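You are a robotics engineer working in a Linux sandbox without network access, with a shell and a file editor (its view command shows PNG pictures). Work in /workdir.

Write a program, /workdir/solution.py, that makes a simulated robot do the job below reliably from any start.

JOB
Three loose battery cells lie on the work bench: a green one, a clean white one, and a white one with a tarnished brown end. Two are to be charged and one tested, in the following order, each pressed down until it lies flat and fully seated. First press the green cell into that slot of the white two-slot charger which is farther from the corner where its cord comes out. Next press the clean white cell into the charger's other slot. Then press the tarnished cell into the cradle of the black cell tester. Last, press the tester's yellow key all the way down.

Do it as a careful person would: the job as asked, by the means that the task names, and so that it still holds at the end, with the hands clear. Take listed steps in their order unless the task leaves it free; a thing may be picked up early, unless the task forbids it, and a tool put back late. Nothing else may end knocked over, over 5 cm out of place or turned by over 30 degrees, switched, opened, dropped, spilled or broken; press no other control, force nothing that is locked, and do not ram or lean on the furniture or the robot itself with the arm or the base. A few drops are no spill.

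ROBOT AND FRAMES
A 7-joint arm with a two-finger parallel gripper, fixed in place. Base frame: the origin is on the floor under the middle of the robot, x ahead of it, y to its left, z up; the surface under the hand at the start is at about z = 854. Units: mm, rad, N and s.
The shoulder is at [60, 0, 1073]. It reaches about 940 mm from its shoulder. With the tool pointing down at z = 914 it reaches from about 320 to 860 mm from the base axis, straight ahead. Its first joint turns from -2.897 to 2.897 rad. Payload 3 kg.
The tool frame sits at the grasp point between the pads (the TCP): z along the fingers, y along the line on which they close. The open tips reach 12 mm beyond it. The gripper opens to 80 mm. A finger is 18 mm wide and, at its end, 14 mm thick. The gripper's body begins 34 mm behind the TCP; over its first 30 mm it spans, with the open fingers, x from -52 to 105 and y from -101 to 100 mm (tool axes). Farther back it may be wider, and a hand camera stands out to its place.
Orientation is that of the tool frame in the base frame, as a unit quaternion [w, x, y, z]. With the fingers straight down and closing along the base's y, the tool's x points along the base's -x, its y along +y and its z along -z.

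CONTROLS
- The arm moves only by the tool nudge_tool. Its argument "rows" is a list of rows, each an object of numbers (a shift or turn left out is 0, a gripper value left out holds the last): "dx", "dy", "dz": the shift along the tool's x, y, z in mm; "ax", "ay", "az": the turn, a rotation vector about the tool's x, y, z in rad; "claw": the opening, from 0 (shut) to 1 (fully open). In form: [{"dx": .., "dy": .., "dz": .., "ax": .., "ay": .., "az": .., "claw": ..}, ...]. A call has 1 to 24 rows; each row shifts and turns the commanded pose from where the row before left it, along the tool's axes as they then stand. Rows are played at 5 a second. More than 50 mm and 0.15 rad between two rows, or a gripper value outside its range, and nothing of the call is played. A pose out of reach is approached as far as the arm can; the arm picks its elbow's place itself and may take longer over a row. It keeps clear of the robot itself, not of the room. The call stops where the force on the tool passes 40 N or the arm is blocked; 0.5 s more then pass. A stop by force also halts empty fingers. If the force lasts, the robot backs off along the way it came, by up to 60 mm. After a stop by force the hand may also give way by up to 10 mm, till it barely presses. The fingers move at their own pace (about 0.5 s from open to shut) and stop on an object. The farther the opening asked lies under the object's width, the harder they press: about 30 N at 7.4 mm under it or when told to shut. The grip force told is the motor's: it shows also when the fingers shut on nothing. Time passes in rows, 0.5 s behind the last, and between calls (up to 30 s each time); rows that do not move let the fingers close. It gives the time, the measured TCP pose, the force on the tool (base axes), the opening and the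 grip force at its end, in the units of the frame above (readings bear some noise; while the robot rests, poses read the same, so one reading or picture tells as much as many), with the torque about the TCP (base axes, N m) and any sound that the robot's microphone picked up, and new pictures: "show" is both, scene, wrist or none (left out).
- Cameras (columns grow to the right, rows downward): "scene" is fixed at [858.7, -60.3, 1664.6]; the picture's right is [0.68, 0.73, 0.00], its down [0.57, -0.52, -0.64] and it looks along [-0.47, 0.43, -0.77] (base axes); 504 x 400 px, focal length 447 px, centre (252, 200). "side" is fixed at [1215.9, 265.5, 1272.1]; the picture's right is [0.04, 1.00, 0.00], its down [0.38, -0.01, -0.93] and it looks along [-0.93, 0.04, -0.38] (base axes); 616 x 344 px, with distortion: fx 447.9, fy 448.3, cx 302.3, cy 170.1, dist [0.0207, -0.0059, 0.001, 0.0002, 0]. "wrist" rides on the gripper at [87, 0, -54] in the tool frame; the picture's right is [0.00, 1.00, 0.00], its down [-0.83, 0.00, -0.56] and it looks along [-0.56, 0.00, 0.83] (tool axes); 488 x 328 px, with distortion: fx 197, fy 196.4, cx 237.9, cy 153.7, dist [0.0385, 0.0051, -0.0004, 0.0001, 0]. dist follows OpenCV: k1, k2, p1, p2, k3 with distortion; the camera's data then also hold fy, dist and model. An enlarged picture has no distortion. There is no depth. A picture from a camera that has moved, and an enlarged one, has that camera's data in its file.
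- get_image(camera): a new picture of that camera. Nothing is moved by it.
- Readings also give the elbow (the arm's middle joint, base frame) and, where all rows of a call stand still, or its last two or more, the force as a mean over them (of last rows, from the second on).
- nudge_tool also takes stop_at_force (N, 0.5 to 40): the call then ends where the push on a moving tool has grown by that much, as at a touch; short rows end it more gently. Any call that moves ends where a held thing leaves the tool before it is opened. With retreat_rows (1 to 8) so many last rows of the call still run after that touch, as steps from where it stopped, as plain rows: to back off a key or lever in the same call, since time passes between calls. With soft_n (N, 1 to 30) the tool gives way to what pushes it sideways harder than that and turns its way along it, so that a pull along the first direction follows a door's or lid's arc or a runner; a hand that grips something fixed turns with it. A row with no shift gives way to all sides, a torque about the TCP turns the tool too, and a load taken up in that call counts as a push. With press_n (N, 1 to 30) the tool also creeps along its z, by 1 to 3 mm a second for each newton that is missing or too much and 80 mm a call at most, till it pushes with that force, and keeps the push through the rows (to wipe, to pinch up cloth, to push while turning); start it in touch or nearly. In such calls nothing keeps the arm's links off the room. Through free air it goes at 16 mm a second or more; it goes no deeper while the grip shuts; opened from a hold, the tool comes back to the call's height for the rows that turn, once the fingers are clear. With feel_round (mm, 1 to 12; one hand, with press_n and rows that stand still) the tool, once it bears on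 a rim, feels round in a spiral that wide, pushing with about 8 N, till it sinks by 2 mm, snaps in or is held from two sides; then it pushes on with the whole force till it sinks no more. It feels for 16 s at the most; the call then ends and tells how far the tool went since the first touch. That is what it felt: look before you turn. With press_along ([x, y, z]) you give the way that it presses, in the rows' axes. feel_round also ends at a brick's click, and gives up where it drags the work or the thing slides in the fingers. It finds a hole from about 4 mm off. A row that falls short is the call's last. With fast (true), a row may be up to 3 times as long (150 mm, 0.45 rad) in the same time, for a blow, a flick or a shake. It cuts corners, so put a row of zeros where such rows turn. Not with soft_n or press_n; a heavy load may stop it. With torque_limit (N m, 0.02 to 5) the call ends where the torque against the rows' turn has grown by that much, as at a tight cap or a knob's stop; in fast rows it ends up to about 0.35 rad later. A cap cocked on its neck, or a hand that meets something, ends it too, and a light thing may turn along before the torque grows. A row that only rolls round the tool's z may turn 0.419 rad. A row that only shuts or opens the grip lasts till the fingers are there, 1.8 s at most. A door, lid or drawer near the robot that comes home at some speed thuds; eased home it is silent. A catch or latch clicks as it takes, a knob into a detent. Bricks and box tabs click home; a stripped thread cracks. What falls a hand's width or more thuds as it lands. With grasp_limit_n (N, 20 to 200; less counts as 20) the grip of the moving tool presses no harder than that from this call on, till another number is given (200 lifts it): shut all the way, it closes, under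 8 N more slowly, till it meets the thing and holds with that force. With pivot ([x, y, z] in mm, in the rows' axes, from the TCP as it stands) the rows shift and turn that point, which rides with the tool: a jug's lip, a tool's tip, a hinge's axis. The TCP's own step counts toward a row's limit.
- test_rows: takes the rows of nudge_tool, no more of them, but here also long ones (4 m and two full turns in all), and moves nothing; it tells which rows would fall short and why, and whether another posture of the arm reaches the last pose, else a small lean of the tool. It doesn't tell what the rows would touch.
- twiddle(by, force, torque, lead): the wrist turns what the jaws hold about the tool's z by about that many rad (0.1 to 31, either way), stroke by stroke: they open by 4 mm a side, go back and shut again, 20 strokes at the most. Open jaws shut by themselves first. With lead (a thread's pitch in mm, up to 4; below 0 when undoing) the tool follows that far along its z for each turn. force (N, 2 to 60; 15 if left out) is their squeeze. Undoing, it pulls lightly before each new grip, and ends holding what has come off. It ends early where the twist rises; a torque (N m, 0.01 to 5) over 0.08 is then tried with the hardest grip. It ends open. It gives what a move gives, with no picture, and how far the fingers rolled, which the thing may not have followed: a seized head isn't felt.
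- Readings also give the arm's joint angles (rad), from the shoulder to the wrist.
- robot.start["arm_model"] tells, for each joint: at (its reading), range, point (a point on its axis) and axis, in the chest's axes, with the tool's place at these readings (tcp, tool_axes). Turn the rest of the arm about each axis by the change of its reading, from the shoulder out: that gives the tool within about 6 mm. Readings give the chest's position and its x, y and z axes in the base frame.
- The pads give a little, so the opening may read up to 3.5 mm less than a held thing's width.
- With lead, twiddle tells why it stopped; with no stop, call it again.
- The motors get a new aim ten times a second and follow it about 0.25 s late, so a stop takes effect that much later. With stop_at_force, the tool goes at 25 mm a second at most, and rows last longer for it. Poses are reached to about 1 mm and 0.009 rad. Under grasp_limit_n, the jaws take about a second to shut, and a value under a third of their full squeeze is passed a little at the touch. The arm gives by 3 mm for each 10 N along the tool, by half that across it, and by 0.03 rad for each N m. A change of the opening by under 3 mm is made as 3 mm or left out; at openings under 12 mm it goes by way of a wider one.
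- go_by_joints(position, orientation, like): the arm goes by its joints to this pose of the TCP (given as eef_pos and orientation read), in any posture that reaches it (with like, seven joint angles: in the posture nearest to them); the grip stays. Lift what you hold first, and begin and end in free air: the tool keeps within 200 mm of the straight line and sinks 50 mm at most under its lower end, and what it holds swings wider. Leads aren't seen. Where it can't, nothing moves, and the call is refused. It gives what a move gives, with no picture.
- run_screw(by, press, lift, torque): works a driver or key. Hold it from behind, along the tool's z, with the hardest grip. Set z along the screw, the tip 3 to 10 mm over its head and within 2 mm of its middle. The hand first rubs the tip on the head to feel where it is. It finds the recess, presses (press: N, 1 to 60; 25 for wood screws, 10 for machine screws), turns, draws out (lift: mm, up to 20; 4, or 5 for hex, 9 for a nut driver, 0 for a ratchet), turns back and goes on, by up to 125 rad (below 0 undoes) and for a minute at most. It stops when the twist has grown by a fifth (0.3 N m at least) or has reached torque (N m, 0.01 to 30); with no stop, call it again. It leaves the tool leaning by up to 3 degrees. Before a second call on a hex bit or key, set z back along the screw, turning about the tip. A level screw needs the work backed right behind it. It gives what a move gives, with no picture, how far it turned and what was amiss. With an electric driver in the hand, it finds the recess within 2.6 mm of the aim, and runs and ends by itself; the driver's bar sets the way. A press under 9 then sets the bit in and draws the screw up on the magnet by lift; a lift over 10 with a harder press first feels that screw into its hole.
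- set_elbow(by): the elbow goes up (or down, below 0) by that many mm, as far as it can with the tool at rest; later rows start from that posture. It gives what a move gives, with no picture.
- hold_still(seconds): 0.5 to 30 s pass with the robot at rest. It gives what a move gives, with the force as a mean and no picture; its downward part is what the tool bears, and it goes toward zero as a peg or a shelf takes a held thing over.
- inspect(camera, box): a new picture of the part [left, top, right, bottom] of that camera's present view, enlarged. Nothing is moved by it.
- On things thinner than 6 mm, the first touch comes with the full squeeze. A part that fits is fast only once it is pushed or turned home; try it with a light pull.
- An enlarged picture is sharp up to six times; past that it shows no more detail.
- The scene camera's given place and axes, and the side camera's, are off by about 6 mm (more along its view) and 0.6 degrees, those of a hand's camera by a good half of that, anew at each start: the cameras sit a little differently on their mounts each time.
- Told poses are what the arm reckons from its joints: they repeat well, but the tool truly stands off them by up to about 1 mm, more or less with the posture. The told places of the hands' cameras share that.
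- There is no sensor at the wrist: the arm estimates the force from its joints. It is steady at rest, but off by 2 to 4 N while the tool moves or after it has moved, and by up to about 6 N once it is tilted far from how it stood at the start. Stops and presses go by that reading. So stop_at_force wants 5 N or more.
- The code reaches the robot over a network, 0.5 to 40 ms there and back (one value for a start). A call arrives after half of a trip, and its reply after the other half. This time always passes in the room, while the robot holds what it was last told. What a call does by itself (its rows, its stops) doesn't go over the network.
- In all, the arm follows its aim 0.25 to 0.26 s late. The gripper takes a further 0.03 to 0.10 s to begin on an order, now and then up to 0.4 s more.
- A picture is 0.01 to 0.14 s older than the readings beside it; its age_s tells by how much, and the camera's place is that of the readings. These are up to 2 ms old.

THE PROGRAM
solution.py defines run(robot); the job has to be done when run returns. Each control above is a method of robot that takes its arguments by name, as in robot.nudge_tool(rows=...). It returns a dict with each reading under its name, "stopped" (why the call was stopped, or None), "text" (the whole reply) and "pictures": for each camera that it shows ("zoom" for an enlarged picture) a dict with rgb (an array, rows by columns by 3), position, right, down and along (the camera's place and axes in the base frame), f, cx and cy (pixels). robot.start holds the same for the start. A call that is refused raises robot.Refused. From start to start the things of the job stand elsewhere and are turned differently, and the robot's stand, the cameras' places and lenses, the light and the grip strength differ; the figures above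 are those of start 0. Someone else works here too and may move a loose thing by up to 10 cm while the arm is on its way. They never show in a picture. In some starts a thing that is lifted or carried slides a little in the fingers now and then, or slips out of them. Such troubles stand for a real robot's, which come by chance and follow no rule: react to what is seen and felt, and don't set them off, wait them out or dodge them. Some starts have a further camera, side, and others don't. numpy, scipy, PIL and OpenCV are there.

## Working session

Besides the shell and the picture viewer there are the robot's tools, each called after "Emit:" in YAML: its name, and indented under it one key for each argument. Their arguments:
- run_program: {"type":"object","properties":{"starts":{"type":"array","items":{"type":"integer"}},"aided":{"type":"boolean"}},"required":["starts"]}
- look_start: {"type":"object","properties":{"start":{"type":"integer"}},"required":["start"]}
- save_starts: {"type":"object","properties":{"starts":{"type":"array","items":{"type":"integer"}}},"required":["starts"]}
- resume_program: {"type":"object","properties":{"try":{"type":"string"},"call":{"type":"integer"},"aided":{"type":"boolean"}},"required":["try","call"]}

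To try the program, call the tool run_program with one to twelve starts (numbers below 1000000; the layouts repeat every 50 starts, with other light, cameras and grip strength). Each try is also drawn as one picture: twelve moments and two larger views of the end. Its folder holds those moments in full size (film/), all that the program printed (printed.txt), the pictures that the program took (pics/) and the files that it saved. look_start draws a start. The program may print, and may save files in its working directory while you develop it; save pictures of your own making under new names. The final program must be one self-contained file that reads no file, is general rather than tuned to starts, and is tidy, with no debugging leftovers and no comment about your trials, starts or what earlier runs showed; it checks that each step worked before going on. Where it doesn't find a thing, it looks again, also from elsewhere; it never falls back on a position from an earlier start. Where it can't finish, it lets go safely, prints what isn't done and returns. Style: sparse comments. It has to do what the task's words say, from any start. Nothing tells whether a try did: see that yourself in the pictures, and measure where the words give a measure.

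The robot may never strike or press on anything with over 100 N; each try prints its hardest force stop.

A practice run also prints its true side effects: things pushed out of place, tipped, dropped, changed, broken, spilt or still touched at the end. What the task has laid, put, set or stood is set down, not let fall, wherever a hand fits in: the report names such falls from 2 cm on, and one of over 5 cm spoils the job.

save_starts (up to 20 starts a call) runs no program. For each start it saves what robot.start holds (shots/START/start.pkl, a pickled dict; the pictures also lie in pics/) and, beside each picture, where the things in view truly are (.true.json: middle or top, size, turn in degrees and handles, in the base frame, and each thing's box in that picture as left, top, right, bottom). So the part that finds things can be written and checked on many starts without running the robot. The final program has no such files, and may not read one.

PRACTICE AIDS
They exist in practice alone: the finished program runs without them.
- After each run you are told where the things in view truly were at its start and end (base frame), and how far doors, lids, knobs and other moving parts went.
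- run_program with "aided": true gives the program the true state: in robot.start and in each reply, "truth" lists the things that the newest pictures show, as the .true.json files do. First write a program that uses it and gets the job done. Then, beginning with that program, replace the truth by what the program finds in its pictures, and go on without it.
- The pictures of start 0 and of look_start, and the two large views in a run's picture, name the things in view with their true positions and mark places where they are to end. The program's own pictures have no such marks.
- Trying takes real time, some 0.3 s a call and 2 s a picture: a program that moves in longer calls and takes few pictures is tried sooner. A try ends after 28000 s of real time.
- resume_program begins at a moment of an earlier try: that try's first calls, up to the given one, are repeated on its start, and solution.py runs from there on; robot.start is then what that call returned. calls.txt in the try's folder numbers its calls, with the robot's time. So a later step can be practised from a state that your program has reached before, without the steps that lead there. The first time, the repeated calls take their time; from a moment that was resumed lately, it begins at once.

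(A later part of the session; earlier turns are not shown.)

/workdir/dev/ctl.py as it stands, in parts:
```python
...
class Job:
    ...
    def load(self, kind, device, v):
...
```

Emit:
run_program:
  starts: [128,230,1331,4433,20534,77635,300736,901006]

```text
start 128: the program ran to its end; ended at 211 s after 224 calls; force stops 0; side effects: none; picture: runs/013_start128/film.png
truly, at the start (base frame, mm): rechargeable cell middle [310.0, 284.0, 847.0], turned -6.0 degrees; front charger bay top [538.0, 473.0, 866.0], turned -49.0 degrees; rechargeable cell middle [453.0, 308.0, 847.0], turned -56.0 degrees; back charger bay top [576.0, 505.0, 866.0], turned -49.0 degrees; tarnished cell middle [597.0, 145.0, 847.0], turned -172.0 degrees; tester cradle top [657.0, 298.0, 862.0], turned -49.0 degrees; cell tester test key middle [724.0, 313.0, 869.0], slid to -0.0 (shut 0.0, open 5.0)
truly, at the end (base frame, mm): rechargeable cell middle [538.0, 473.0, 873.0], turned -49.0 degrees; front charger bay top [538.0, 473.0, 866.0], turned -49.0 degrees; rechargeable cell middle [576.0, 506.0, 873.0], turned -49.0 degrees; back charger bay top [576.0, 506.0, 866.0], turned -49.0 degrees; tarnished cell middle [656.0, 298.0, 870.0], turned -49.0 degrees; tester cradle top [656.0, 298.0, 862.0], turned -49.0 degrees; cell tester test key middle [723.0, 313.0, 870.0], slid to -0.0 (shut 0.0, open 5.0); cell tester middle [686.0, 325.0, 860.0], turned -49.0 degrees; stick lighter middle [802.0, 132.0, 851.0], turned -49.0 degrees; stick lighter trigger middle [785.0, 151.0, 869.0], slid to -0.0 (shut 0.0, open 5.0); candle snuffer middle [864.0, 182.0, 857.0], turned -49.0 degrees; cell tray middle [818.0, 478.0, 848.0], turned -49.0 degrees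; cell charger middle [571.0, 488.0, 862.0], turned -49.0 degrees; lantern door middle [915.0, 558.0, 931.0], turned to 0.0 degrees (shut 0.0, open 120.0); wind-up lamp middle [1074.0, 277.0, 983.0], turned -49.0 degrees; lantern door middle [803.0, 686.0, 931.0], turned to 0.0 degrees (shut 0.0, open 120.0)
truly, parts that move: cell tester test key slides from 0 (shut) to 5 (open) mm: -0 at the start, -0 to 5 on the way, -0 at the end; lantern door turns from 0 (shut) to 120 (open) degrees: 0 at the start, 0 to 0 on the way, 0 at the end; lantern door turns from 0 (shut) to 120 (open) degrees: 0 at the start, 0 to 0 on the way, 0 at the end; left work bench drawer slides from 0 (shut) to 320 (open) mm: 0 at the start, 0 to 0 on the way, 0 at the end; stick lighter trigger slides from 0 (shut) to 5 (open) mm: -0 at the start, -0 to -0 on the way, -0 at the end; wind-up lamp crank turns from 0 (shut) to 360 (open) degrees: -0 at the start, -0 to -0 on the way, -0 at the end; lantern door turns from 0 (shut) to 120 (open) degrees: 0 at the start, 0 to 0 on the way, 0 at the end; middle work bench drawer slides from 0 (shut) to 320 (open) mm: 0 at the start, 0 to 0 on the way, 0 at the end

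start 230: the program ran to its end; ended at 201 s after 220 calls; force stops 0; side effects: none; picture: runs/013_start230/film.png
truly, at the start (base frame, mm): rechargeable cell middle [358.0, 334.0, 854.0], turned -25.0 degrees; front charger bay top [509.0, 468.0, 873.0], turned -45.0 degrees; rechargeable cell middle [494.0, 305.0, 854.0], turned -43.0 degrees; back charger bay top [545.0, 503.0, 873.0], turned -45.0 degrees; tarnished cell middle [644.0, 147.0, 854.0], turned 67.0 degrees; tester cradle top [639.0, 301.0, 869.0], turned -45.0 degrees; cell tester test key middle [705.0, 320.0, 876.0], slid to -0.0 (shut 0.0, open 5.0); left work bench drawer middle [360.0, 359.0, 736.0], slid to 0.0 (shut 0.0, open 320.0)
truly, at the end (base frame, mm): rechargeable cell middle [510.0, 469.0, 880.0], turned -45.0 degrees; front charger bay top [509.0, 468.0, 873.0], turned -46.0 degrees; rechargeable cell middle [545.0, 504.0, 880.0], turned -46.0 degrees; back charger bay top [544.0, 503.0, 873.0], turned -46.0 degrees; tarnished cell middle [638.0, 300.0, 876.0], turned -45.0 degrees; tester cradle top [639.0, 301.0, 869.0], turned -45.0 degrees; cell tester test key middle [705.0, 320.0, 876.0], slid to -0.0 (shut 0.0, open 5.0); cell tester middle [668.0, 329.0, 867.0], turned -45.0 degrees; stick lighter middle [793.0, 144.0, 858.0], turned -45.0 degrees; stick lighter trigger middle [776.0, 162.0, 876.0], slid to -0.0 (shut 0.0, open 5.0); candle snuffer middle [853.0, 198.0, 863.0], turned -45.0 degrees; cell tray middle [789.0, 491.0, 855.0], turned -45.0 degrees; cell charger middle [541.0, 486.0, 869.0], turned -46.0 degrees; wind-up lamp crank middle [978.0, 228.0, 902.0], turned to -0.0 degrees (shut 0.0, open 360.0); lantern door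 middle [881.0, 577.0, 938.0], turned to 0.0 degrees (shut 0.0, open 120.0); wind-up lamp middle [1056.0, 305.0, 989.0], turned -45.0 degrees
truly, parts that move: cell tester test key slides from 0 (shut) to 5 (open) mm: -0 at the start, -0 to 5 on the way, -0 at the end; left work bench drawer slides from 0 (shut) to 320 (open) mm: 0 at the start, 0 to 0 on the way, 0 at the end; lantern door turns from 0 (shut) to 120 (open) degrees: 0 at the start, 0 to 0 on the way, 0 at the end; lantern door turns from 0 (shut) to 120 (open) degrees: 0 at the start, 0 to 0 on the way, 0 at the end; stick lighter trigger slides from 0 (shut) to 5 (open) mm: -0 at the start, -0 to -0 on the way, -0 at the end; wind-up lamp crank turns from 0 (shut) to 360 (open) degrees: -0 at the start, -0 to -0 on the way, -0 at the end; middle work bench drawer slides from 0 (shut) to 320 (open) mm: 0 at the start, 0 to 0 on the way, 0 at the end; lantern door turns from 0 (shut) to 120 (open) degrees: 0 at the start, 0 to 0 on the way, 0 at the end

start 1331: the program ran to its end; ended at 203 s after 213 calls; force stops 0; side effects: none; picture: runs/013_start1331/film.png
truly, at the start (base frame, mm): rechargeable cell middle [289.0, 251.0, 863.0], turned -165.0 degrees; front charger bay top [448.0, 479.0, 882.0], turned -48.0 degrees; rechargeable cell middle [337.0, 182.0, 863.0], turned 33.0 degrees; back charger bay top [485.0, 512.0, 882.0], turned -48.0 degrees; tarnished cell middle [403.0, 56.0, 863.0], turned 70.0 degrees; tester cradle top [572.0, 307.0, 878.0], turned -48.0 degrees; cell tester test key middle [638.0, 323.0, 885.0], slid to -0.0 (shut 0.0, open 5.0)
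truly, at the end (base frame, mm): rechargeable cell middle [449.0, 478.0, 889.0], turned -48.0 degrees; front charger bay top [449.0, 478.0, 882.0], turned -48.0 degrees; rechargeable cell middle [486.0, 512.0, 889.0], turned -48.0 degrees; back charger bay top [486.0, 512.0, 882.0], turned -48.0 degrees; tarnished cell middle [571.0, 306.0, 885.0], turned -48.0 degrees; tester cradle top [572.0, 307.0, 878.0], turned -47.0 degrees; cell tester test key middle [638.0, 323.0, 885.0], slid to -0.0 (shut 0.0, open 5.0); cell tester middle [601.0, 334.0, 876.0], turned -47.0 degrees; stick lighter middle [720.0, 145.0, 867.0], turned -48.0 degrees; stick lighter trigger middle [703.0, 163.0, 885.0], slid to -0.0 (shut 0.0, open 5.0); candle snuffer middle [782.0, 196.0, 872.0], turned -48.0 degrees; cell tray middle [728.0, 491.0, 864.0], turned -48.0 degrees; cell charger middle [481.0, 494.0, 878.0], turned -48.0 degrees; wind-up lamp crank middle [908.0, 222.0, 912.0], turned to -0.0 degrees (shut 0.0, open 360.0); wind-up lamp middle [989.0, 296.0, 999.0], turned -48.0 degrees; walnut middle [872.0, 43.0, 876.0], turned -137.0 degrees
truly, parts that move: cell tester test key slides from 0 (shut) to 5 (open) mm: -0 at the start, -0 to 5 on the way, -0 at the end; lantern door turns from 0 (shut) to 120 (open) degrees: 0 at the start, 0 to 0 on the way, 0 at the end; left work bench drawer slides from 0 (shut) to 320 (open) mm: 0 at the start, 0 to 0 on the way, 0 at the end; lantern door turns from 0 (shut) to 120 (open) degrees: 0 at the start, 0 to 0 on the way, 0 at the end; lantern door turns from 0 (shut) to 120 (open) degrees: 0 at the start, 0 to 0 on the way, 0 at the end; stick lighter trigger slides from 0 (shut) to 5 (open) mm: -0 at the start, -0 to -0 on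 the way, -0 at the end; wind-up lamp crank turns from 0 (shut) to 360 (open) degrees: -0 at the start, -0 to -0 on the way, -0 at the end; middle work bench drawer slides from 0 (shut) to 320 (open) mm: 0 at the start, 0 to 0 on the way, 0 at the end

start 4433: the program ran to its end; ended at 208 s after 224 calls; force stops 0; side effects: none; picture: runs/013_start4433/film.png
truly, at the start (base frame, mm): rechargeable cell middle [475.0, 89.0, 853.0], turned -53.0 degrees; front charger bay top [627.0, 18.0, 872.0], turned -91.0 degrees; rechargeable cell middle [456.0, -3.0, 853.0], turned 64.0 degrees; back charger bay top [677.0, 17.0, 872.0], turned -91.0 degrees; tarnished cell middle [462.0, -236.0, 853.0], turned 170.0 degrees; tester cradle top [597.0, -192.0, 868.0], turned -91.0 degrees; cell tester test key middle [657.0, -226.0, 875.0], slid to -0.0 (shut 0.0, open 5.0); cell tester middle [637.0, -193.0, 866.0], turned -91.0 degrees; cell charger middle [662.0, 7.0, 868.0], turned -91.0 degrees; left work bench drawer middle [444.0, 48.0, 734.0], slid to 0.0 (shut 0.0, open 320.0); stick lighter middle [592.0, -412.0, 857.0], turned -91.0 degrees; stick lighter trigger middle [593.0, -387.0, 875.0], slid to -0.0 (shut 0.0, open 5.0)
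truly, at the end (base frame, mm): rechargeable cell middle [626.0, 18.0, 879.0], turned -91.0 degrees; front charger bay top [627.0, 18.0, 872.0], turned -91.0 degrees; rechargeable cell middle [677.0, 17.0, 879.0], turned -91.0 degrees; back charger bay top [677.0, 17.0, 872.0], turned -91.0 degrees; tarnished cell middle [596.0, -191.0, 875.0], turned -91.0 degrees; tester cradle top [596.0, -191.0, 868.0], turned -91.0 degrees; cell tester test key middle [656.0, -225.0, 875.0], slid to -0.0 (shut 0.0, open 5.0); cell tester middle [636.0, -192.0, 866.0], turned -91.0 degrees; stick lighter middle [592.0, -412.0, 857.0], turned -91.0 degrees; stick lighter trigger middle [593.0, -387.0, 875.0], slid to -0.0 (shut 0.0, open 5.0); candle snuffer middle [672.0, -417.0, 862.0], turned -91.0 degrees; cell tray middle [838.0, -167.0, 854.0], turned -91.0 degrees; cell charger middle [662.0, 7.0, 868.0], turned -91.0 degrees; lantern door middle [964.0, -173.0, 937.0], turned to 0.0 degrees (shut 0.0, open 120.0); lantern door middle [967.0, -4.0, 937.0], turned to 0.0 degrees (shut 0.0, open 120.0); candle lantern middle [1028.0, -171.0, 982.0], turned -91.0 degrees
truly, parts that move: cell tester test key slides from 0 (shut) to 5 (open) mm: -0 at the start, -0 to 5 on the way, -0 at the end; left work bench drawer slides from 0 (shut) to 320 (open) mm: 0 at the start, 0 to 0 on the way, 0 at the end; stick lighter trigger slides from 0 (shut) to 5 (open) mm: -0 at the start, -0 to -0 on the way, -0 at the end; lantern door turns from 0 (shut) to 120 (open) degrees: 0 at the start, 0 to 0 on the way, 0 at the end; lantern door turns from 0 (shut) to 120 (open) degrees: 0 at the start, 0 to 0 on the way, 0 at the end; lantern door turns from 0 (shut) to 120 (open) degrees: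 0 at the start, 0 to 0 on the way, 0 at the end; wind-up lamp crank turns from 0 (shut) to 360 (open) degrees: -0 at the start, -0 to -0 on the way, -0 at the end

start 20534: the program ran to its end; ended at 238 s after 246 calls; force stops 1, the hardest at 80 N; side effects: none; picture: runs/013_start20534/film.png
truly, at the start (base frame, mm): rechargeable cell middle [388.0, 164.0, 851.0], turned 26.0 degrees; front charger bay top [650.0, 56.0, 870.0], turned -86.0 degrees; rechargeable cell middle [348.0, 46.0, 851.0], turned -95.0 degrees; back charger bay top [700.0, 59.0, 870.0], turned -86.0 degrees; tarnished cell middle [398.0, -222.0, 851.0], turned -80.0 degrees; tester cradle top [640.0, -155.0, 866.0], turned -86.0 degrees; cell tester test key middle [702.0, -184.0, 873.0], slid to -0.0 (shut 0.0, open 5.0); cell charger middle [686.0, 48.0, 866.0], turned -86.0 degrees; cell charger cord middle [788.0, 230.0, 858.0]; left work bench drawer middle [465.0, 70.0, 733.0], slid to 0.0 (shut 0.0, open 320.0); cell charger plug middle [866.0, 311.0, 964.0], turned -86.0 degrees
truly, at the end (base frame, mm): rechargeable cell middle [649.0, 56.0, 877.0], turned -86.0 degrees; front charger bay top [649.0, 56.0, 870.0], turned -86.0 degrees; rechargeable cell middle [699.0, 59.0, 877.0], turned -86.0 degrees; back charger bay top [699.0, 59.0, 870.0], turned -86.0 degrees; tarnished cell middle [641.0, -156.0, 873.0], turned -86.0 degrees; tester cradle top [640.0, -156.0, 866.0], turned -86.0 degrees; cell tester test key middle [702.0, -185.0, 873.0], slid to -0.0 (shut 0.0, open 5.0); cell tester middle [680.0, -153.0, 864.0], turned -86.0 degrees; stick lighter middle [655.0, -375.0, 855.0], turned -86.0 degrees; stick lighter trigger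 middle [653.0, -350.0, 873.0], slid to -0.0 (shut 0.0, open 5.0); candle snuffer middle [735.0, -373.0, 860.0], turned -86.0 degrees; cell tray middle [877.0, -109.0, 852.0], turned -86.0 degrees; cell charger middle [685.0, 48.0, 866.0], turned -86.0 degrees; wind-up lamp crank middle [850.0, -431.0, 899.0], turned to -0.0 degrees (shut 0.0, open 360.0); lantern door middle [1003.0, -104.0, 935.0], turned to 0.0 degrees (shut 0.0, open 120.0); wind-up lamp middle [959.0, -424.0, 986.0], turned -86.0 degrees
truly, parts that move: cell tester test key slides from 0 (shut) to 5 (open) mm: -0 at the start, -0 to 5 on the way, -0 at the end; left work bench drawer slides from 0 (shut) to 320 (open) mm: 0 at the start, 0 to 0 on the way, 0 at the end; lantern door turns from 0 (shut) to 120 (open) degrees: 0 at the start, 0 to 0 on the way, 0 at the end; lantern door turns from 0 (shut) to 120 (open) degrees: 0 at the start, 0 to 0 on the way, 0 at the end; stick lighter trigger slides from 0 (shut) to 5 (open) mm: -0 at the start, -0 to -0 on the way, -0 at the end; wind-up lamp crank turns from 0 (shut) to 360 (open) degrees: -0 at the start, -0 to -0 on the way, -0 at the end; lantern door turns from 0 (shut) to 120 (open) degrees: 0 at the start, 0 to 0 on the way, 0 at the end; middle work bench drawer slides from 0 (shut) to 320 (open) mm: 0 at the start, 0 to 0 on the way, 0 at the end

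start 77635: the program ran to its end; ended at 211 s after 217 calls; force stops 0; side effects: none; picture: runs/013_start77635/film.png
truly, at the start (base frame, mm): rechargeable cell middle [424.0, 131.0, 848.0], turned -171.0 degrees; front charger bay top [650.0, 76.0, 867.0], turned -87.0 degrees; rechargeable cell middle [380.0, -53.0, 848.0], turned -48.0 degrees; back charger bay top [700.0, 79.0, 867.0], turned -87.0 degrees; tarnished cell middle [552.0, -231.0, 848.0], turned 60.0 degrees; tester cradle top [635.0, -135.0, 863.0], turned -87.0 degrees; cell tester test key middle [697.0, -165.0, 870.0], slid to -0.0 (shut 0.0, open 5.0); cell charger middle [685.0, 68.0, 863.0], turned -87.0 degrees; cell charger cord middle [791.0, 247.0, 855.0]; cell charger plug middle [870.0, 327.0, 961.0], turned -87.0 degrees
truly, at the end (base frame, mm): rechargeable cell middle [650.0, 76.0, 874.0], turned -87.0 degrees; front charger bay top [649.0, 76.0, 867.0], turned -87.0 degrees; rechargeable cell middle [699.0, 78.0, 874.0], turned -87.0 degrees; back charger bay top [699.0, 78.0, 867.0], turned -87.0 degrees; tarnished cell middle [636.0, -135.0, 870.0], turned -87.0 degrees; tester cradle top [635.0, -135.0, 863.0], turned -87.0 degrees; cell tester test key middle [697.0, -165.0, 870.0], slid to -0.0 (shut 0.0, open 5.0); cell tester middle [675.0, -133.0, 861.0], turned -87.0 degrees; stick lighter middle [646.0, -355.0, 852.0], turned -87.0 degrees; stick lighter trigger middle [645.0, -330.0, 870.0], slid to -0.0 (shut 0.0, open 5.0); candle snuffer middle [726.0, -354.0, 857.0], turned -87.0 degrees; cell tray middle [874.0, -93.0, 849.0], turned -87.0 degrees; cell charger middle [684.0, 68.0, 863.0], turned -87.0 degrees; wind-up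 lamp crank middle [840.0, -415.0, 896.0], turned to -0.0 degrees (shut 0.0, open 360.0); wind-up lamp middle [950.0, -410.0, 983.0], turned -87.0 degrees; lantern door middle [991.0, 80.0, 932.0], turned to 0.0 degrees (shut 0.0, open 120.0)
truly, parts that move: cell tester test key slides from 0 (shut) to 5 (open) mm: -0 at the start, -0 to 5 on the way, -0 at the end; lantern door turns from 0 (shut) to 120 (open) degrees: 0 at the start, 0 to 0 on the way, 0 at the end; lantern door turns from 0 (shut) to 120 (open) degrees: 0 at the start, 0 to 0 on the way, 0 at the end; stick lighter trigger slides from 0 (shut) to 5 (open) mm: -0 at the start, -0 to -0 on the way, -0 at the end; left work bench drawer slides from 0 (shut) to 320 (open) mm: 0 at the start, 0 to 0 on the way, 0 at the end; lantern door turns from 0 (shut) to 120 (open) degrees: 0 at the start, 0 to 0 on the way, 0 at the end; middle work bench drawer slides from 0 (shut) to 320 (open) mm: 0 at the start, 0 to 0 on the way, 0 at the end; wind-up lamp crank turns from 0 (shut) to 360 (open) degrees: -0 at the start, -0 to -0 on the way, -0 at the end

start 300736: the program ran to its end; ended at 213 s after 221 calls; force stops 0; side effects: none; picture: runs/013_start300736/film.png
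truly, at the start (base frame, mm): rechargeable cell middle [260.0, 280.0, 864.0], turned -148.0 degrees; front charger bay top [460.0, 491.0, 883.0], turned -46.0 degrees; rechargeable cell middle [351.0, 153.0, 864.0], turned 42.0 degrees; back charger bay top [496.0, 526.0, 883.0], turned -46.0 degrees; tarnished cell middle [545.0, 85.0, 864.0], turned -74.0 degrees; tester cradle top [587.0, 323.0, 879.0], turned -46.0 degrees; cell tester test key middle [653.0, 340.0, 886.0], slid to -0.0 (shut 0.0, open 5.0); cell charger middle [492.0, 509.0, 879.0], turned -46.0 degrees; left work bench drawer middle [309.0, 384.0, 746.0], slid to 0.0 (shut 0.0, open 320.0); cell charger cord middle [454.0, 713.0, 871.0]; cell charger plug middle [462.0, 826.0, 977.0], turned -46.0 degrees
truly, at the end (base frame, mm): rechargeable cell middle [458.0, 492.0, 890.0], turned -46.0 degrees; front charger bay top [458.0, 492.0, 883.0], turned -46.0 degrees; rechargeable cell middle [495.0, 527.0, 890.0], turned -46.0 degrees; back charger bay top [494.0, 526.0, 883.0], turned -46.0 degrees; tarnished cell middle [587.0, 322.0, 886.0], turned -46.0 degrees; tester cradle top [587.0, 322.0, 879.0], turned -46.0 degrees; cell tester test key middle [653.0, 340.0, 886.0], slid to -0.0 (shut 0.0, open 5.0); cell tester middle [616.0, 350.0, 877.0], turned -46.0 degrees; stick lighter middle [739.0, 164.0, 868.0], turned -46.0 degrees; stick lighter trigger middle [722.0, 182.0, 886.0], slid to -0.0 (shut 0.0, open 5.0); candle snuffer middle [799.0, 217.0, 873.0], turned -46.0 degrees; cell tray middle [740.0, 511.0, 865.0], turned -46.0 degrees; cell charger middle [491.0, 509.0, 879.0], turned -46.0 degrees; lantern door middle [833.0, 595.0, 948.0], turned to 0.0 degrees (shut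 0.0, open 120.0); wind-up lamp middle [1004.0, 321.0, 999.0], turned -46.0 degrees; lantern door middle [715.0, 718.0, 948.0], turned to 0.0 degrees (shut 0.0, open 120.0)
truly, parts that move: cell tester test key slides from 0 (shut) to 5 (open) mm: -0 at the start, -0 to 5 on the way, -0 at the end; left work bench drawer slides from 0 (shut) to 320 (open) mm: 0 at the start, 0 to 0 on the way, 0 at the end; lantern door turns from 0 (shut) to 120 (open) degrees: 0 at the start, 0 to 0 on the way, 0 at the end; lantern door turns from 0 (shut) to 120 (open) degrees: 0 at the start, 0 to 0 on the way, 0 at the end; stick lighter trigger slides from 0 (shut) to 5 (open) mm: -0 at the start, -0 to -0 on the way, -0 at the end; wind-up lamp crank turns from 0 (shut) to 360 (open) degrees: -0 at the start, -0 to -0 on the way, -0 at the end; lantern door turns from 0 (shut) to 120 (open) degrees: 0 at the start, 0 to 0 on the way, 0 at the end; middle work bench drawer slides from 0 (shut) to 320 (open) mm: 0 at the start, 0 to 0 on the way, 0 at the end

start 901006: the program ran to its end; ended at 148 s after 384 calls; force stops 0; side effects: none; picture: runs/013_start901006/film.png
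truly, at the start (base frame, mm): rechargeable cell middle [34.0, 365.0, 849.0], turned 95.0 degrees; front charger bay top [33.0, 649.0, 868.0], turned -4.0 degrees; rechargeable cell middle [76.0, 328.0, 849.0], turned -125.0 degrees; back charger bay top [37.0, 699.0, 868.0], turned -4.0 degrees; tarnished cell middle [303.0, 391.0, 849.0], turned -46.0 degrees; tester cradle top [241.0, 610.0, 864.0], turned -4.0 degrees; cell tester test key middle [278.0, 668.0, 871.0], slid to -0.0 (shut 0.0, open 5.0); left work bench drawer middle [-6.0, 468.0, 731.0], slid to 0.0 (shut 0.0, open 320.0)
truly, at the end (base frame, mm): rechargeable cell middle [34.0, 365.0, 849.0], turned 95.0 degrees; front charger bay top [33.0, 649.0, 868.0], turned -4.0 degrees; rechargeable cell middle [76.0, 328.0, 849.0], turned -125.0 degrees; back charger bay top [37.0, 699.0, 868.0], turned -4.0 degrees; tarnished cell middle [303.0, 391.0, 849.0], turned -46.0 degrees; tester cradle top [241.0, 610.0, 864.0], turned -4.0 degrees; cell tester test key middle [278.0, 668.0, 871.0], slid to -0.0 (shut 0.0, open 5.0)
truly, parts that move: cell tester test key slides from 0 (shut) to 5 (open) mm: -0 at the start, -0 to -0 on the way, -0 at the end; left work bench drawer slides from 0 (shut) to 320 (open) mm: 0 at the start, 0 to 0 on the way, 0 at the end
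```

```bash
cd /workdir && for d in runs/013_*; do echo $d; grep -E "^(Setback|Not done)" $d/log.txt | cut -c1-200; done; head -50 runs/013_start901006/log.txt | cut -c1-260; grep -B10 -A10 "passed its limit" runs/013_start20534/log.txt | cut -c1-300
```

```text
runs/013_start128
runs/013_start1331
runs/013_start20534
Setback: stopped in row 1: the force on the tool passed its limit at 80 N (the readings are from after the stop); the commanded pose is now the measured one
runs/013_start230
runs/013_start300736
runs/013_start4433
runs/013_start77635
runs/013_start901006
Setback: the charger was not found
Setback: the charger was not found
Setback: the charger was not found
Setback: the charger was not found
Setback: the charger was not found
Setback: the charger was not found
Setback: the charger was not found
Setback: the charger was not found
Setback: the charger was not found
Setback: the charger was not found
Not done: find the charger, find the tester, seat the green cell, seat the clean white cell, seat the tarnished cell, press the tester's key
cwd /workdir/runs/013_start901006
  > spot_device (0.7752799391746521, F(50.1 630.9 880.0 @-6))
1 test would fall short: row 3, 4, 5, 6 (row 3: the arm would meet the robot's body; short by 38.0 mm and 0.017 rad; another posture of the arm reaches the last pose)
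2 test would fall short: row 4, 5, 6, 7, 8 (row 4: the arm would meet the robot's body; short by 34.0 mm and 0.209 rad; another posture of the arm reaches the last pose)
3 test would fall short: row 5, 6, 7, 8, 9, 10 (row 5: the arm would meet the robot's body; short by 16.0 mm and 0.14 rad; another posture of the arm reaches the last pose)
4 test would fall short: row 3, 4, 5, 6 (row 3: the arm would meet the robot's body; short by 53.0 mm and 0.209 rad; another posture of the arm reaches the last pose)
5 test would fall short: row 7, 8, 9, 10, 11, 12 (row 7: the arm would meet the robot's body; short by 34.0 mm and 0.384 rad; another posture of the arm reaches the last pose)
6 test would fall short: row 8, 9, 10, 11, 12, 13, 14 (row 8: the arm would meet the robot's body; short by 17.0 mm and 0.209 rad; another posture of the arm reaches the last pose)
  > spot_device (0.7741537690162659, F(50.1 630.9 880.0 @-6))
8 test would fall short: row 3, 4, 5, 6 (row 3: the arm would meet the robot's body; short by 38.0 mm and 0.017 rad; another posture of the arm reaches the last pose)
9 test would fall short: row 4, 5, 6, 7, 8 (row 4: the arm would meet the robot's body; short by 34.0 mm and 0.209 rad; another posture of the arm reaches the last pose)
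10 test would fall short: row 5, 6, 7, 8, 9, 10 (row 5: the arm would meet the robot's body; short by 16.0 mm and 0.14 rad; another posture of the arm reaches the last pose)
11 test would fall short: row 3, 4, 5, 6 (row 3: the arm would meet the robot's body; short by 53.0 mm and 0.209 rad; another posture of the arm reaches the last pose)
12 test would fall short: row 7, 8, 9, 10, 11, 12 (row 7: the arm would meet the robot's body; short by 34.0 mm and 0.384 rad; another posture of the arm reaches the last pose)
13 test would fall short: row 8, 9, 10, 11, 12, 13, 14 (row 8: the arm would meet the robot's body; short by 17.0 mm and 0.209 rad; another posture of the arm reaches the last pose)
  > spot_device (0.663996696472168, F(45.1 667.3 880.0 @-6))
15 test would fall short: row 3, 4, 5, 6 (row 3: the arm would meet the robot's body; short by 56.0 mm and 0.017 rad; another posture of the arm reaches the last pose)
16 test would fall short: row 4, 5, 6, 7, 8 (row 4: the arm would meet the robot's body; short by 52.0 mm and 0.314 rad; another posture of the arm reaches the last pose)
17 test would fall short: row 5, 6, 7, 8, 9, 10 (row 5: the arm would meet the robot's body; short by 34.0 mm and 0.279 rad; another posture of the arm reaches the last pose)
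18 test would fall short: row 3, 4, 5, 6 (row 3: the arm would meet the robot's body; short by 71.0 mm and 0.262 rad; another posture of the arm reaches the last pose)
19 test would fall short: row 6, 7, 8, 9, 10, 11, 12 (row 6: the arm would meet the robot's body; short by 21.0 mm and 0.209 rad; another posture of the arm reaches the last pose)
20 test would fall short: row 7, 8, 9, 10, 11, 12, 13, 14 (row 7: the arm would meet the robot's body; short by 12.0 mm and 0.14 rad; another posture of the arm reaches the last pose)
21 test every row is in reach
22 calibrate/find_device/hover/move 8.2 [-256.1, 473.0, 1068.8] [0.4, -0.1, 0.9] 80.0 0.1  
23 calibrate/find_device/look 9.2 [-256.0, 472.9, 1068.7] [0.5, -0.1, 1.0] 80.0 0.0  
  > spot_device (0.3205530047416687, F(-389.7 504.3 880.0 @-6))
25 test would fall short: row 3, 4, 5 (row 3: the arm would meet the robot's body; short by 4.0 mm and 0.0 rad; another posture of the arm reaches the last pose)
26 test would fall short: row 3, 4, 5 (row 3: the arm would meet the robot's body; short by 43.0 mm and 0.07 rad; another posture of the arm reaches the last pose)
27 test would fall short: row 4, 5 (row 4: the arm would meet the robot's body; short by 18.0 mm and 0.017 rad; another posture of the arm reaches the last pose)
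28 test would fall short: row 3, 4, 5, 6 (row 3: the arm would meet the robot's body; short by 12.0 mm and 0.052 rad; another posture of the arm reaches the last pose)
29 test every row is in reach
30 calibrate/find_device/hover/move 12.9 [11.1, 530.0, 1068.5] [-0.5, 0.8, 0.7] 80.0 0.1  
31 calibrate/find_device/look 13.9 [11.0, 530.0, 1068.5] [-0.5, 0.8, 0.6] 80.0 0.0  
  > spot_device (0.5248830914497375, F(34.5 646.0 880.0 @-6))
33 test would fall short: row 1, 2, 3, 4, 5 (row 1: the arm would meet the robot's body; short by 21.0 mm and 0.0 rad; another posture of the arm reaches the last pose)
34 test would fall short: row 1, 2, 3, 4, 5, 6, 7 (row 1: the arm would meet the robot's body; short by 14.0 mm and 0.105 rad; another posture of the arm reaches the last pose)
35 test would fall short: row 1, 2, 3, 4, 5 (row 1: the arm would meet the robot's body; short by 29.0 mm and 0.122 rad; another posture of the arm reaches the last pose)
36 test would fall short: row 1, 2, 3, 4, 5, 6, 7, 8, 9 (row 1: the arm would meet the robot's body; short by 8.0 mm and 0.087 rad; another posture of the arm reaches the last pose)
37 test would fall short: row 1, 2, 3, 4, 5 (row 1: the arm would meet the robot's body; short by 23.0 mm and 0.052 rad; another posture of the arm reaches the last pose)
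38 test would fall short: row 1, 2, 3, 4, 5 (row 1: the arm would meet the robot's body; short by 22.0 mm and 0.017 rad; another posture of the arm reaches the last pose)
39 test every row is in reach
40 calibrate/find_device/hover/move 18.0 [-437.2, 251.2, 1067.3] [1.2, 0.4, 1.3] 80.0 0.0  
41 calibrate/find_device/look 19.0 [-437.1, 251.3, 1067.3] [1.2, 0.4, 1.4] 80.0 0.0  
  > spot_device (0.2552790343761444, F(-533.1 242.2 880.0 @-174))
Setback: the charger was not found
  > spot_device (0.7752799391746521, F(50.1 630.9 880.0 @-6))
43 test would fall short: row 6, 7, 8 (row 6: the arm would meet the robot's body; short by 57.0 mm and 0.0 rad; another posture of the arm reaches the last pose)
44 test would fall short: row 5, 6, 7, 8 (row 5: the arm would meet the robot's body; short by 19.0 mm and 0.052 rad; another posture of the arm reaches the last pose)
45 test would fall short: row 6, 7, 8 (row 6: the arm would meet the robot's body; short by 84.0 mm and 0.105 rad; another posture of the arm reaches the last pose)
46 test would fall short: row 5, 6, 7, 8 (row 5: the arm would meet the robot's body; short by 46.0 mm and 0.157 rad; another posture of the arm reaches the last pose)
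109 load/pick/look 104.9 [347.0, 47.0, 916.0] [0.0, -0.4, 1.0] 79.7 0.1  
  > spot_cells [(0.7339081764221191, F(350.3 55.5 850.8 @90))]
  > spot_cells [(0.2688755691051483, F(349.1 57.1 850.8 @85))]
  > lies_still True
111 load/pick/settle/move 106.1 [348.4, 46.8, 894.7] [0.3, 1.0, 1.2] 20.7 0.1  
112 load/pick/approach 108.0 [348.2, 47.0, 859.6] [-1.2, 0.7, 0.8] 20.7 0.1  
113 load/pick/touch/push/shift 109.0 [348.2, 46.9, 856.4] [-1.1, 1.9, 3.4] 20.7 0.0  
114 load/pick/touch/push/shift 109.9 [348.3, 46.9, 856.3] [-1.9, 1.1, 7.7] 20.9 0.3  
115 load/pick/touch/push/shift 110.9 [348.2, 46.9, 856.4] [-1.0, 1.2, 1.7] 20.7 0.0  
116 load/pick/shift 111.6 [348.3, 47.0, 856.4] [-0.9, 1.4, 1.5] 20.7 0.1  
117 load/pick/grip 112.4 [345.7, 46.6, 856.9] [-1.1, -1.7, 0.0] 16.3 0.1  !! ['stopped in row 1: the force on the tool passed its limit at 80 N (the readings are from after the stop); the commanded pose is now the measured one']
Setback: stopped in row 1: the force on the tool passed its limit at 80 N (the readings are from after the stop); the commanded pose is now the measured one
118 load/find_cell/search_bench/hover/rise/shift 113.5 [346.3, 46.9, 915.3] [-0.6, 0.5, -1.1] 16.3 0.1  
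119 test every row is in reach
120 load/find_cell/search_bench/hover/move 115.1 [353.2, 114.1, 1013.6] [-1.3, 0.0, -2.0] 80.1 0.0  
121 load/find_cell/search_bench/look 116.1 [353.0, 114.1, 1013.8] [-0.7, 0.0, -1.9] 80.1 0.1  
  > spot_cells [(0.8400082588195801, F(347.9 52.8 850.8 @90)), (0.08521650731563568, F(257.9 -1.2 850.8 @170)), (0.06814243644475937, F(257.9 80.8 850.8 @10))]
  > spot_cells [(0.29897576570510864, F(347.1 47.6 850.8 @85)), (0.12096595764160156, F(130.3 73.2 850.8 @0)), (0.09597349166870117, F(435.1 -39.6 850.8 @90)), (0.08342838287353516, F(451.1 112.4 850.8 @90))]
123 load/find_cell/search_bench/look 117.7 [353.0, 114.1, 1013.8] [-0.7, 0.1, -2.0] 80.1 0.0  
  > measure_cell ('white', F(346.6 46.8 850.8 @-95))
125 test every row is in reach
126 load/pick/move 119.3 [346.9, 47.0, 915.6] [1.1, 1.1, 1.3] 80.1 0.0  
```

View /workdir/runs/013_start901006/film.png

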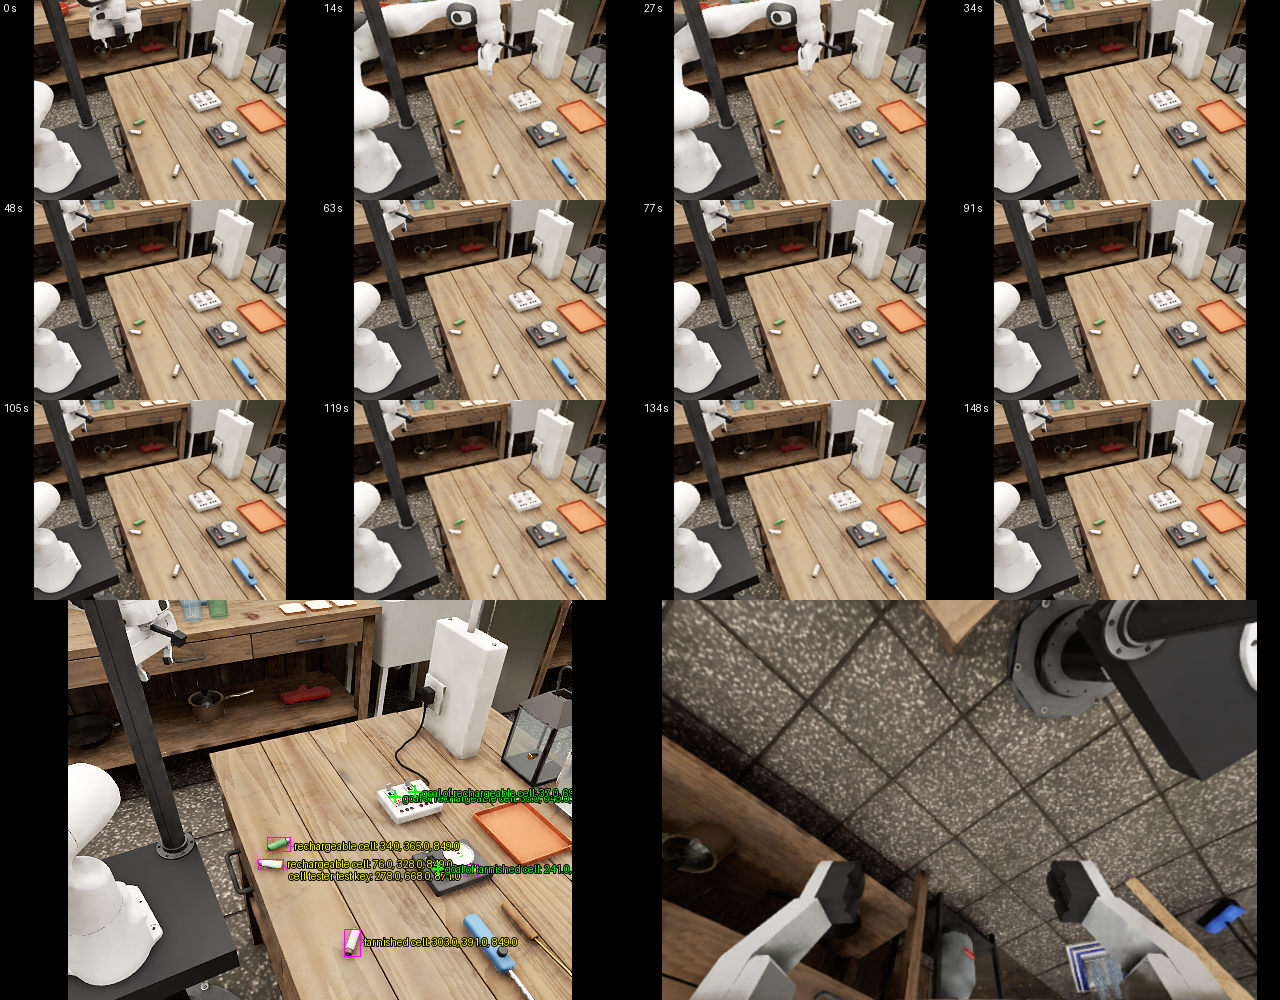

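```bash
cd /workdir && cat > dev/stands.py <<'E'
import pickle,json,glob,numpy as np,sys
for d in sorted(glob.glob('/workdir/shots/*'),key=lambda d:int(d.split('/')[-1])):
    s=int(d.split('/')[-1])
    if s<int(sys.argv[1]): continue
    S=pickle.load(open(d+'/start.pkl','rb'))
    T=[t for f in glob.glob(d+'/pics/*.true.json') for t in json.load(open(f))['things']]
    t=[t for t in T if t['name']=='front charger bay'][0]
    print(s,S['eef_pos'],np.round(S['orientation'],2).tolist(),t['top'],t['yaw'],np.round(S['joint angles'],1).tolist() if 'joint angles' in S else np.round(S['joint_angles'],1).tolist(),np.round(S['pictures']['scene']['position']).tolist())
E
python3 dev/stands.py 0; head -5 runs/013_start901006/calls.txt | cut -c1-300; ls runs/013_start901006/pics | head
```

```text
0 [187.1, 331.9, 1097.4] [0.0, 0.0, 1.0, 0.0] [548.0, 463.0, 880.0] -48.0 [1.2, -0.6, 0.0, 2.6, 0.0, 1.2, 1.2] [859.0, -60.0, 1665.0]
1 [479.4, -154.5, 1178.9] [0.0, 0.0, 1.0, 0.0] [633.0, 40.0, 868.0] -88.0 [-0.3, -0.4, -0.0, 2.2, -0.0, 1.3, -0.3] [155.0, 638.0, 1486.0]
2 [375.4, 63.4, 1123.7] [-0.0, -0.0, 1.0, 0.0] [405.0, 495.0, 878.0] -44.0 [0.3, -0.8, -0.1, 2.6, -0.0, 1.3, 0.2] [89.0, 877.0, 1612.0]
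3 [523.4, -111.3, 1113.9] [0.0, -0.0, 1.0, 0.0] [470.0, 451.0, 875.0] -49.0 [-0.1, -0.2, -0.1, 2.2, -0.0, 1.2, -0.2] [-76.0, 368.0, 1680.0]
4 [532.4, -91.9, 1162.7] [0.0, 0.0, 1.0, 0.0] [663.0, 77.0, 868.0] -88.0 [-0.2, -0.3, -0.0, 2.1, -0.0, 1.3, -0.2] [174.0, 622.0, 1570.0]
5 [28.2, 507.2, 1159.3] [0.0, 0.0, 1.0, 0.0] [435.0, 479.0, 878.0] -43.0 [0.9, -0.2, 0.7, 2.0, 0.1, 1.3, 1.5] [987.0, 526.0, 1445.0]
6 [-131.0, 467.0, 1146.5] [0.0, 0.0, 1.0, 0.0] [33.0, 649.0, 871.0] -4.0 [1.3, -0.2, 0.6, 2.1, 0.1, 1.3, 1.9] [653.0, 285.0, 1580.0]
7 [297.6, 473.5, 1135.2] [0.0, -0.0, 1.0, -0.0] [484.0, 467.0, 877.0] -48.0 [1.1, -0.1, 0.0, 2.0, 0.0, 1.2, 1.1] [608.0, -198.0, 1599.0]
8 [368.0, 172.4, 1169.5] [0.0, 0.0, 1.0, 0.0] [475.0, 440.0, 884.0] -51.0 [0.4, -0.7, 0.1, 2.4, 0.0, 1.4, 0.5] [851.0, 557.0, 1590.0]
9 [424.6, -78.3, 1169.3] [0.0, 0.0, 1.0, 0.0] [495.0, 461.0, 869.0] -44.0 [-0.1, -0.6, -0.1, 2.4, -0.0, 1.3, -0.2] [990.0, 632.0, 1452.0]
10 [321.8, 329.4, 1168.0] [0.0, 0.0, 1.0, 0.0] [545.0, 413.0, 870.0] -52.0 [0.9, -0.4, 0.0, 2.3, 0.0, 1.3, 0.9] [983.0, 352.0, 1570.0]
11 [395.5, 11.4, 1130.7] [0.0, 0.0, 1.0, 0.0] [393.0, 531.0, 878.0] -38.0 [0.1, -0.7, -0.0, 2.6, -0.0, 1.3, 0.0] [661.0, 691.0, 1694.0]
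12 [161.2, 475.6, 1169.9] [0.0, 0.0, 1.0, 0.0] [477.0, 458.0, 883.0] -44.0 [1.3, -0.2, 0.0, 2.1, 0.0, 1.3, 1.4] [1026.0, 228.0, 1531.0]
13 [385.0, 8.8, 1164.1] [0.0, 0.0, 1.0, 0.0] [500.0, 473.0, 886.0] -48.0 [0.1, -0.8, -0.0, 2.5, -0.0, 1.4, 0.0] [-44.0, 675.0, 1492.0]
14 [398.9, 98.2, 1085.0] [0.0, 0.0, 1.0, 0.0] [479.0, 491.0, 868.0] -44.0 [0.3, -0.6, 0.0, 2.6, 0.0, 1.1, 0.3] [916.0, 716.0, 1443.0]
15 [537.1, 44.2, 1132.2] [0.0, 0.0, 1.0, 0.0] [632.0, 33.0, 874.0] -85.0 [0.1, -0.2, 0.0, 2.2, 0.0, 1.2, 0.1] [262.0, -659.0, 1470.0]
16 [412.7, 361.3, 1180.5] [0.0, 0.0, 1.0, 0.0] [471.0, 496.0, 879.0] -48.0 [0.8, -0.2, 0.0, 2.0, 0.0, 1.3, 0.8] [-514.0, 879.0, 1754.0]
17 [191.4, 479.8, 1200.3] [0.0, 0.0, 1.0, 0.0] [445.0, 475.0, 881.0] -40.0 [1.3, -0.2, 0.0, 2.0, 0.0, 1.4, 1.3] [613.0, -288.0, 1554.0]
18 [185.5, 382.7, 1121.8] [-0.0, 0.0, 1.0, -0.0] [477.0, 454.0, 875.0] -47.0 [1.2, -0.5, 0.0, 2.4, 0.0, 1.2, 1.3] [439.0, 751.0, 1654.0]
19 [291.0, 479.1, 1134.9] [0.0, 0.0, 1.0, 0.0] [463.0, 538.0, 881.0] -42.0 [1.1, -0.1, 0.0, 2.0, 0.0, 1.2, 1.1] [783.0, -119.0, 1538.0]
20 [460.4, 302.2, 1138.4] [0.0, -0.0, 1.0, 0.0] [523.0, 459.0, 876.0] -48.0 [0.6, -0.2, 0.0, 2.1, 0.0, 1.2, 0.6] [805.0, -130.0, 1681.0]
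21 [244.4, 474.5, 1133.2] [0.0, 0.0, 1.0, 0.0] [561.0, 448.0, 881.0] -51.0 [1.2, -0.2, 0.0, 2.1, -0.0, 1.2, 1.2] [798.0, 754.0, 1563.0]
22 [489.8, 34.6, 1178.7] [0.0, 0.0, 1.0, 0.0] [537.0, 451.0, 868.0] -50.0 [0.0, -0.4, 0.0, 2.2, 0.0, 1.3, 0.1] [817.0, -147.0, 1524.0]
23 [347.5, 267.8, 1101.5] [0.0, 0.0, 1.0, 0.0] [513.0, 442.0, 878.0] -51.0 [0.9, -0.5, -0.2, 2.5, -0.1, 1.2, 0.8] [599.0, 676.0, 1701.0]
24 [373.2, -14.4, 1092.3] [0.0, 0.0, 1.0, 0.0] [639.0, -72.0, 870.0] -96.0 [0.1, -0.8, -0.1, 2.7, -0.1, 1.2, 0.1] [939.0, -28.0, 1630.0]
25 [58.0, 477.9, 1139.5] [0.0, 0.0, 1.0, 0.0] [447.0, 519.0, 881.0] -42.0 [1.0, -0.3, 0.5, 2.2, 0.1, 1.2, 1.5] [811.0, 471.0, 1666.0]
26 [492.6, 196.9, 1198.5] [0.0, 0.0, 1.0, 0.0] [394.0, 488.0, 883.0] -40.0 [0.4, -0.3, 0.0, 2.0, 0.0, 1.4, 0.4] [-377.0, 485.0, 1457.0]
27 [440.3, 183.2, 1178.0] [0.0, -0.0, 1.0, 0.0] [405.0, 486.0, 884.0] -42.0 [0.4, -0.4, 0.0, 2.2, 0.0, 1.3, 0.4] [-179.0, 358.0, 1610.0]
28 [430.7, 28.1, 1106.2] [-0.0, 0.0, 1.0, 0.0] [538.0, 473.0, 867.0] -49.0 [0.1, -0.6, 0.0, 2.5, 0.0, 1.2, 0.1] [572.0, 737.0, 1626.0]
29 [287.2, 390.5, 1111.6] [0.0, 0.0, 1.0, 0.0] [393.0, 548.0, 881.0] -41.0 [1.5, -0.3, -0.4, 2.3, -0.1, 1.2, 1.2] [650.0, -138.0, 1445.0]
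30 [524.9, 179.3, 1171.2] [0.0, 0.0, 1.0, 0.0] [510.0, 468.0, 877.0] -45.0 [0.3, -0.2, 0.0, 2.0, 0.0, 1.3, 0.4] [1100.0, 206.0, 1484.0]
31 [406.9, 209.7, 1151.5] [0.0, 0.0, 1.0, 0.0] [448.0, 479.0, 884.0] -48.0 [0.5, -0.5, 0.0, 2.3, 0.0, 1.3, 0.5] [-208.0, 636.0, 1461.0]
32 [431.0, 11.8, 1189.2] [0.0, 0.0, 1.0, 0.0] [437.0, 510.0, 881.0] -42.0 [0.0, -0.6, 0.0, 2.3, 0.0, 1.4, 0.0] [-131.0, 653.0, 1463.0]
33 [271.9, 402.1, 1149.6] [0.0, 0.0, 1.0, 0.0] [431.0, 456.0, 883.0] -46.0 [1.2, -0.3, -0.1, 2.2, -0.0, 1.3, 1.1] [738.0, -140.0, 1537.0]
34 [331.2, -257.3, 1112.3] [0.0, 0.0, 1.0, 0.0] [650.0, 56.0, 871.0] -86.0 [-0.6, -0.6, -0.2, 2.5, -0.1, 1.2, -0.7] [1003.0, 256.0, 1513.0]
35 [-43.0, -545.9, 1083.2] [0.0, 0.0, 1.0, 0.0] [513.0, -406.0, 870.0] -132.0 [-1.7, 0.0, -0.0, 2.0, 0.0, 1.1, -1.8] [851.0, 5.0, 1422.0]
36 [405.0, 313.5, 1146.3] [0.0, -0.0, 1.0, 0.0] [460.0, 491.0, 870.0] -46.0 [0.7, -0.3, 0.0, 2.2, 0.0, 1.2, 0.7] [578.0, -306.0, 1641.0]
37 [102.3, 468.4, 1113.2] [0.0, 0.0, 1.0, 0.0] [462.0, 540.0, 871.0] -51.0 [1.2, -0.3, 0.2, 2.2, 0.1, 1.2, 1.4] [526.0, -288.0, 1465.0]
1 0.7 s test_rows
2 0.7 s test_rows
3 0.7 s test_rows
4 0.7 s test_rows
5 0.7 s test_rows
000_scene.json
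000_scene.png
000_side.json
000_side.png
000_wrist.json
000_wrist.png
007_scene.json
007_scene.png
014_side.json
014_side.png
```

Emit:
save_starts:
  starts: [901006,56,106]

```text
shots/901006: start.pkl, pics/000_scene.true.json, pics/000_wrist.true.json, pics/000_side.true.json
shots/56: start.pkl, pics/000_scene.true.json, pics/000_wrist.true.json, pics/000_side.true.json
shots/106: start.pkl, pics/000_scene.true.json, pics/000_wrist.true.json, pics/000_side.true.json
```

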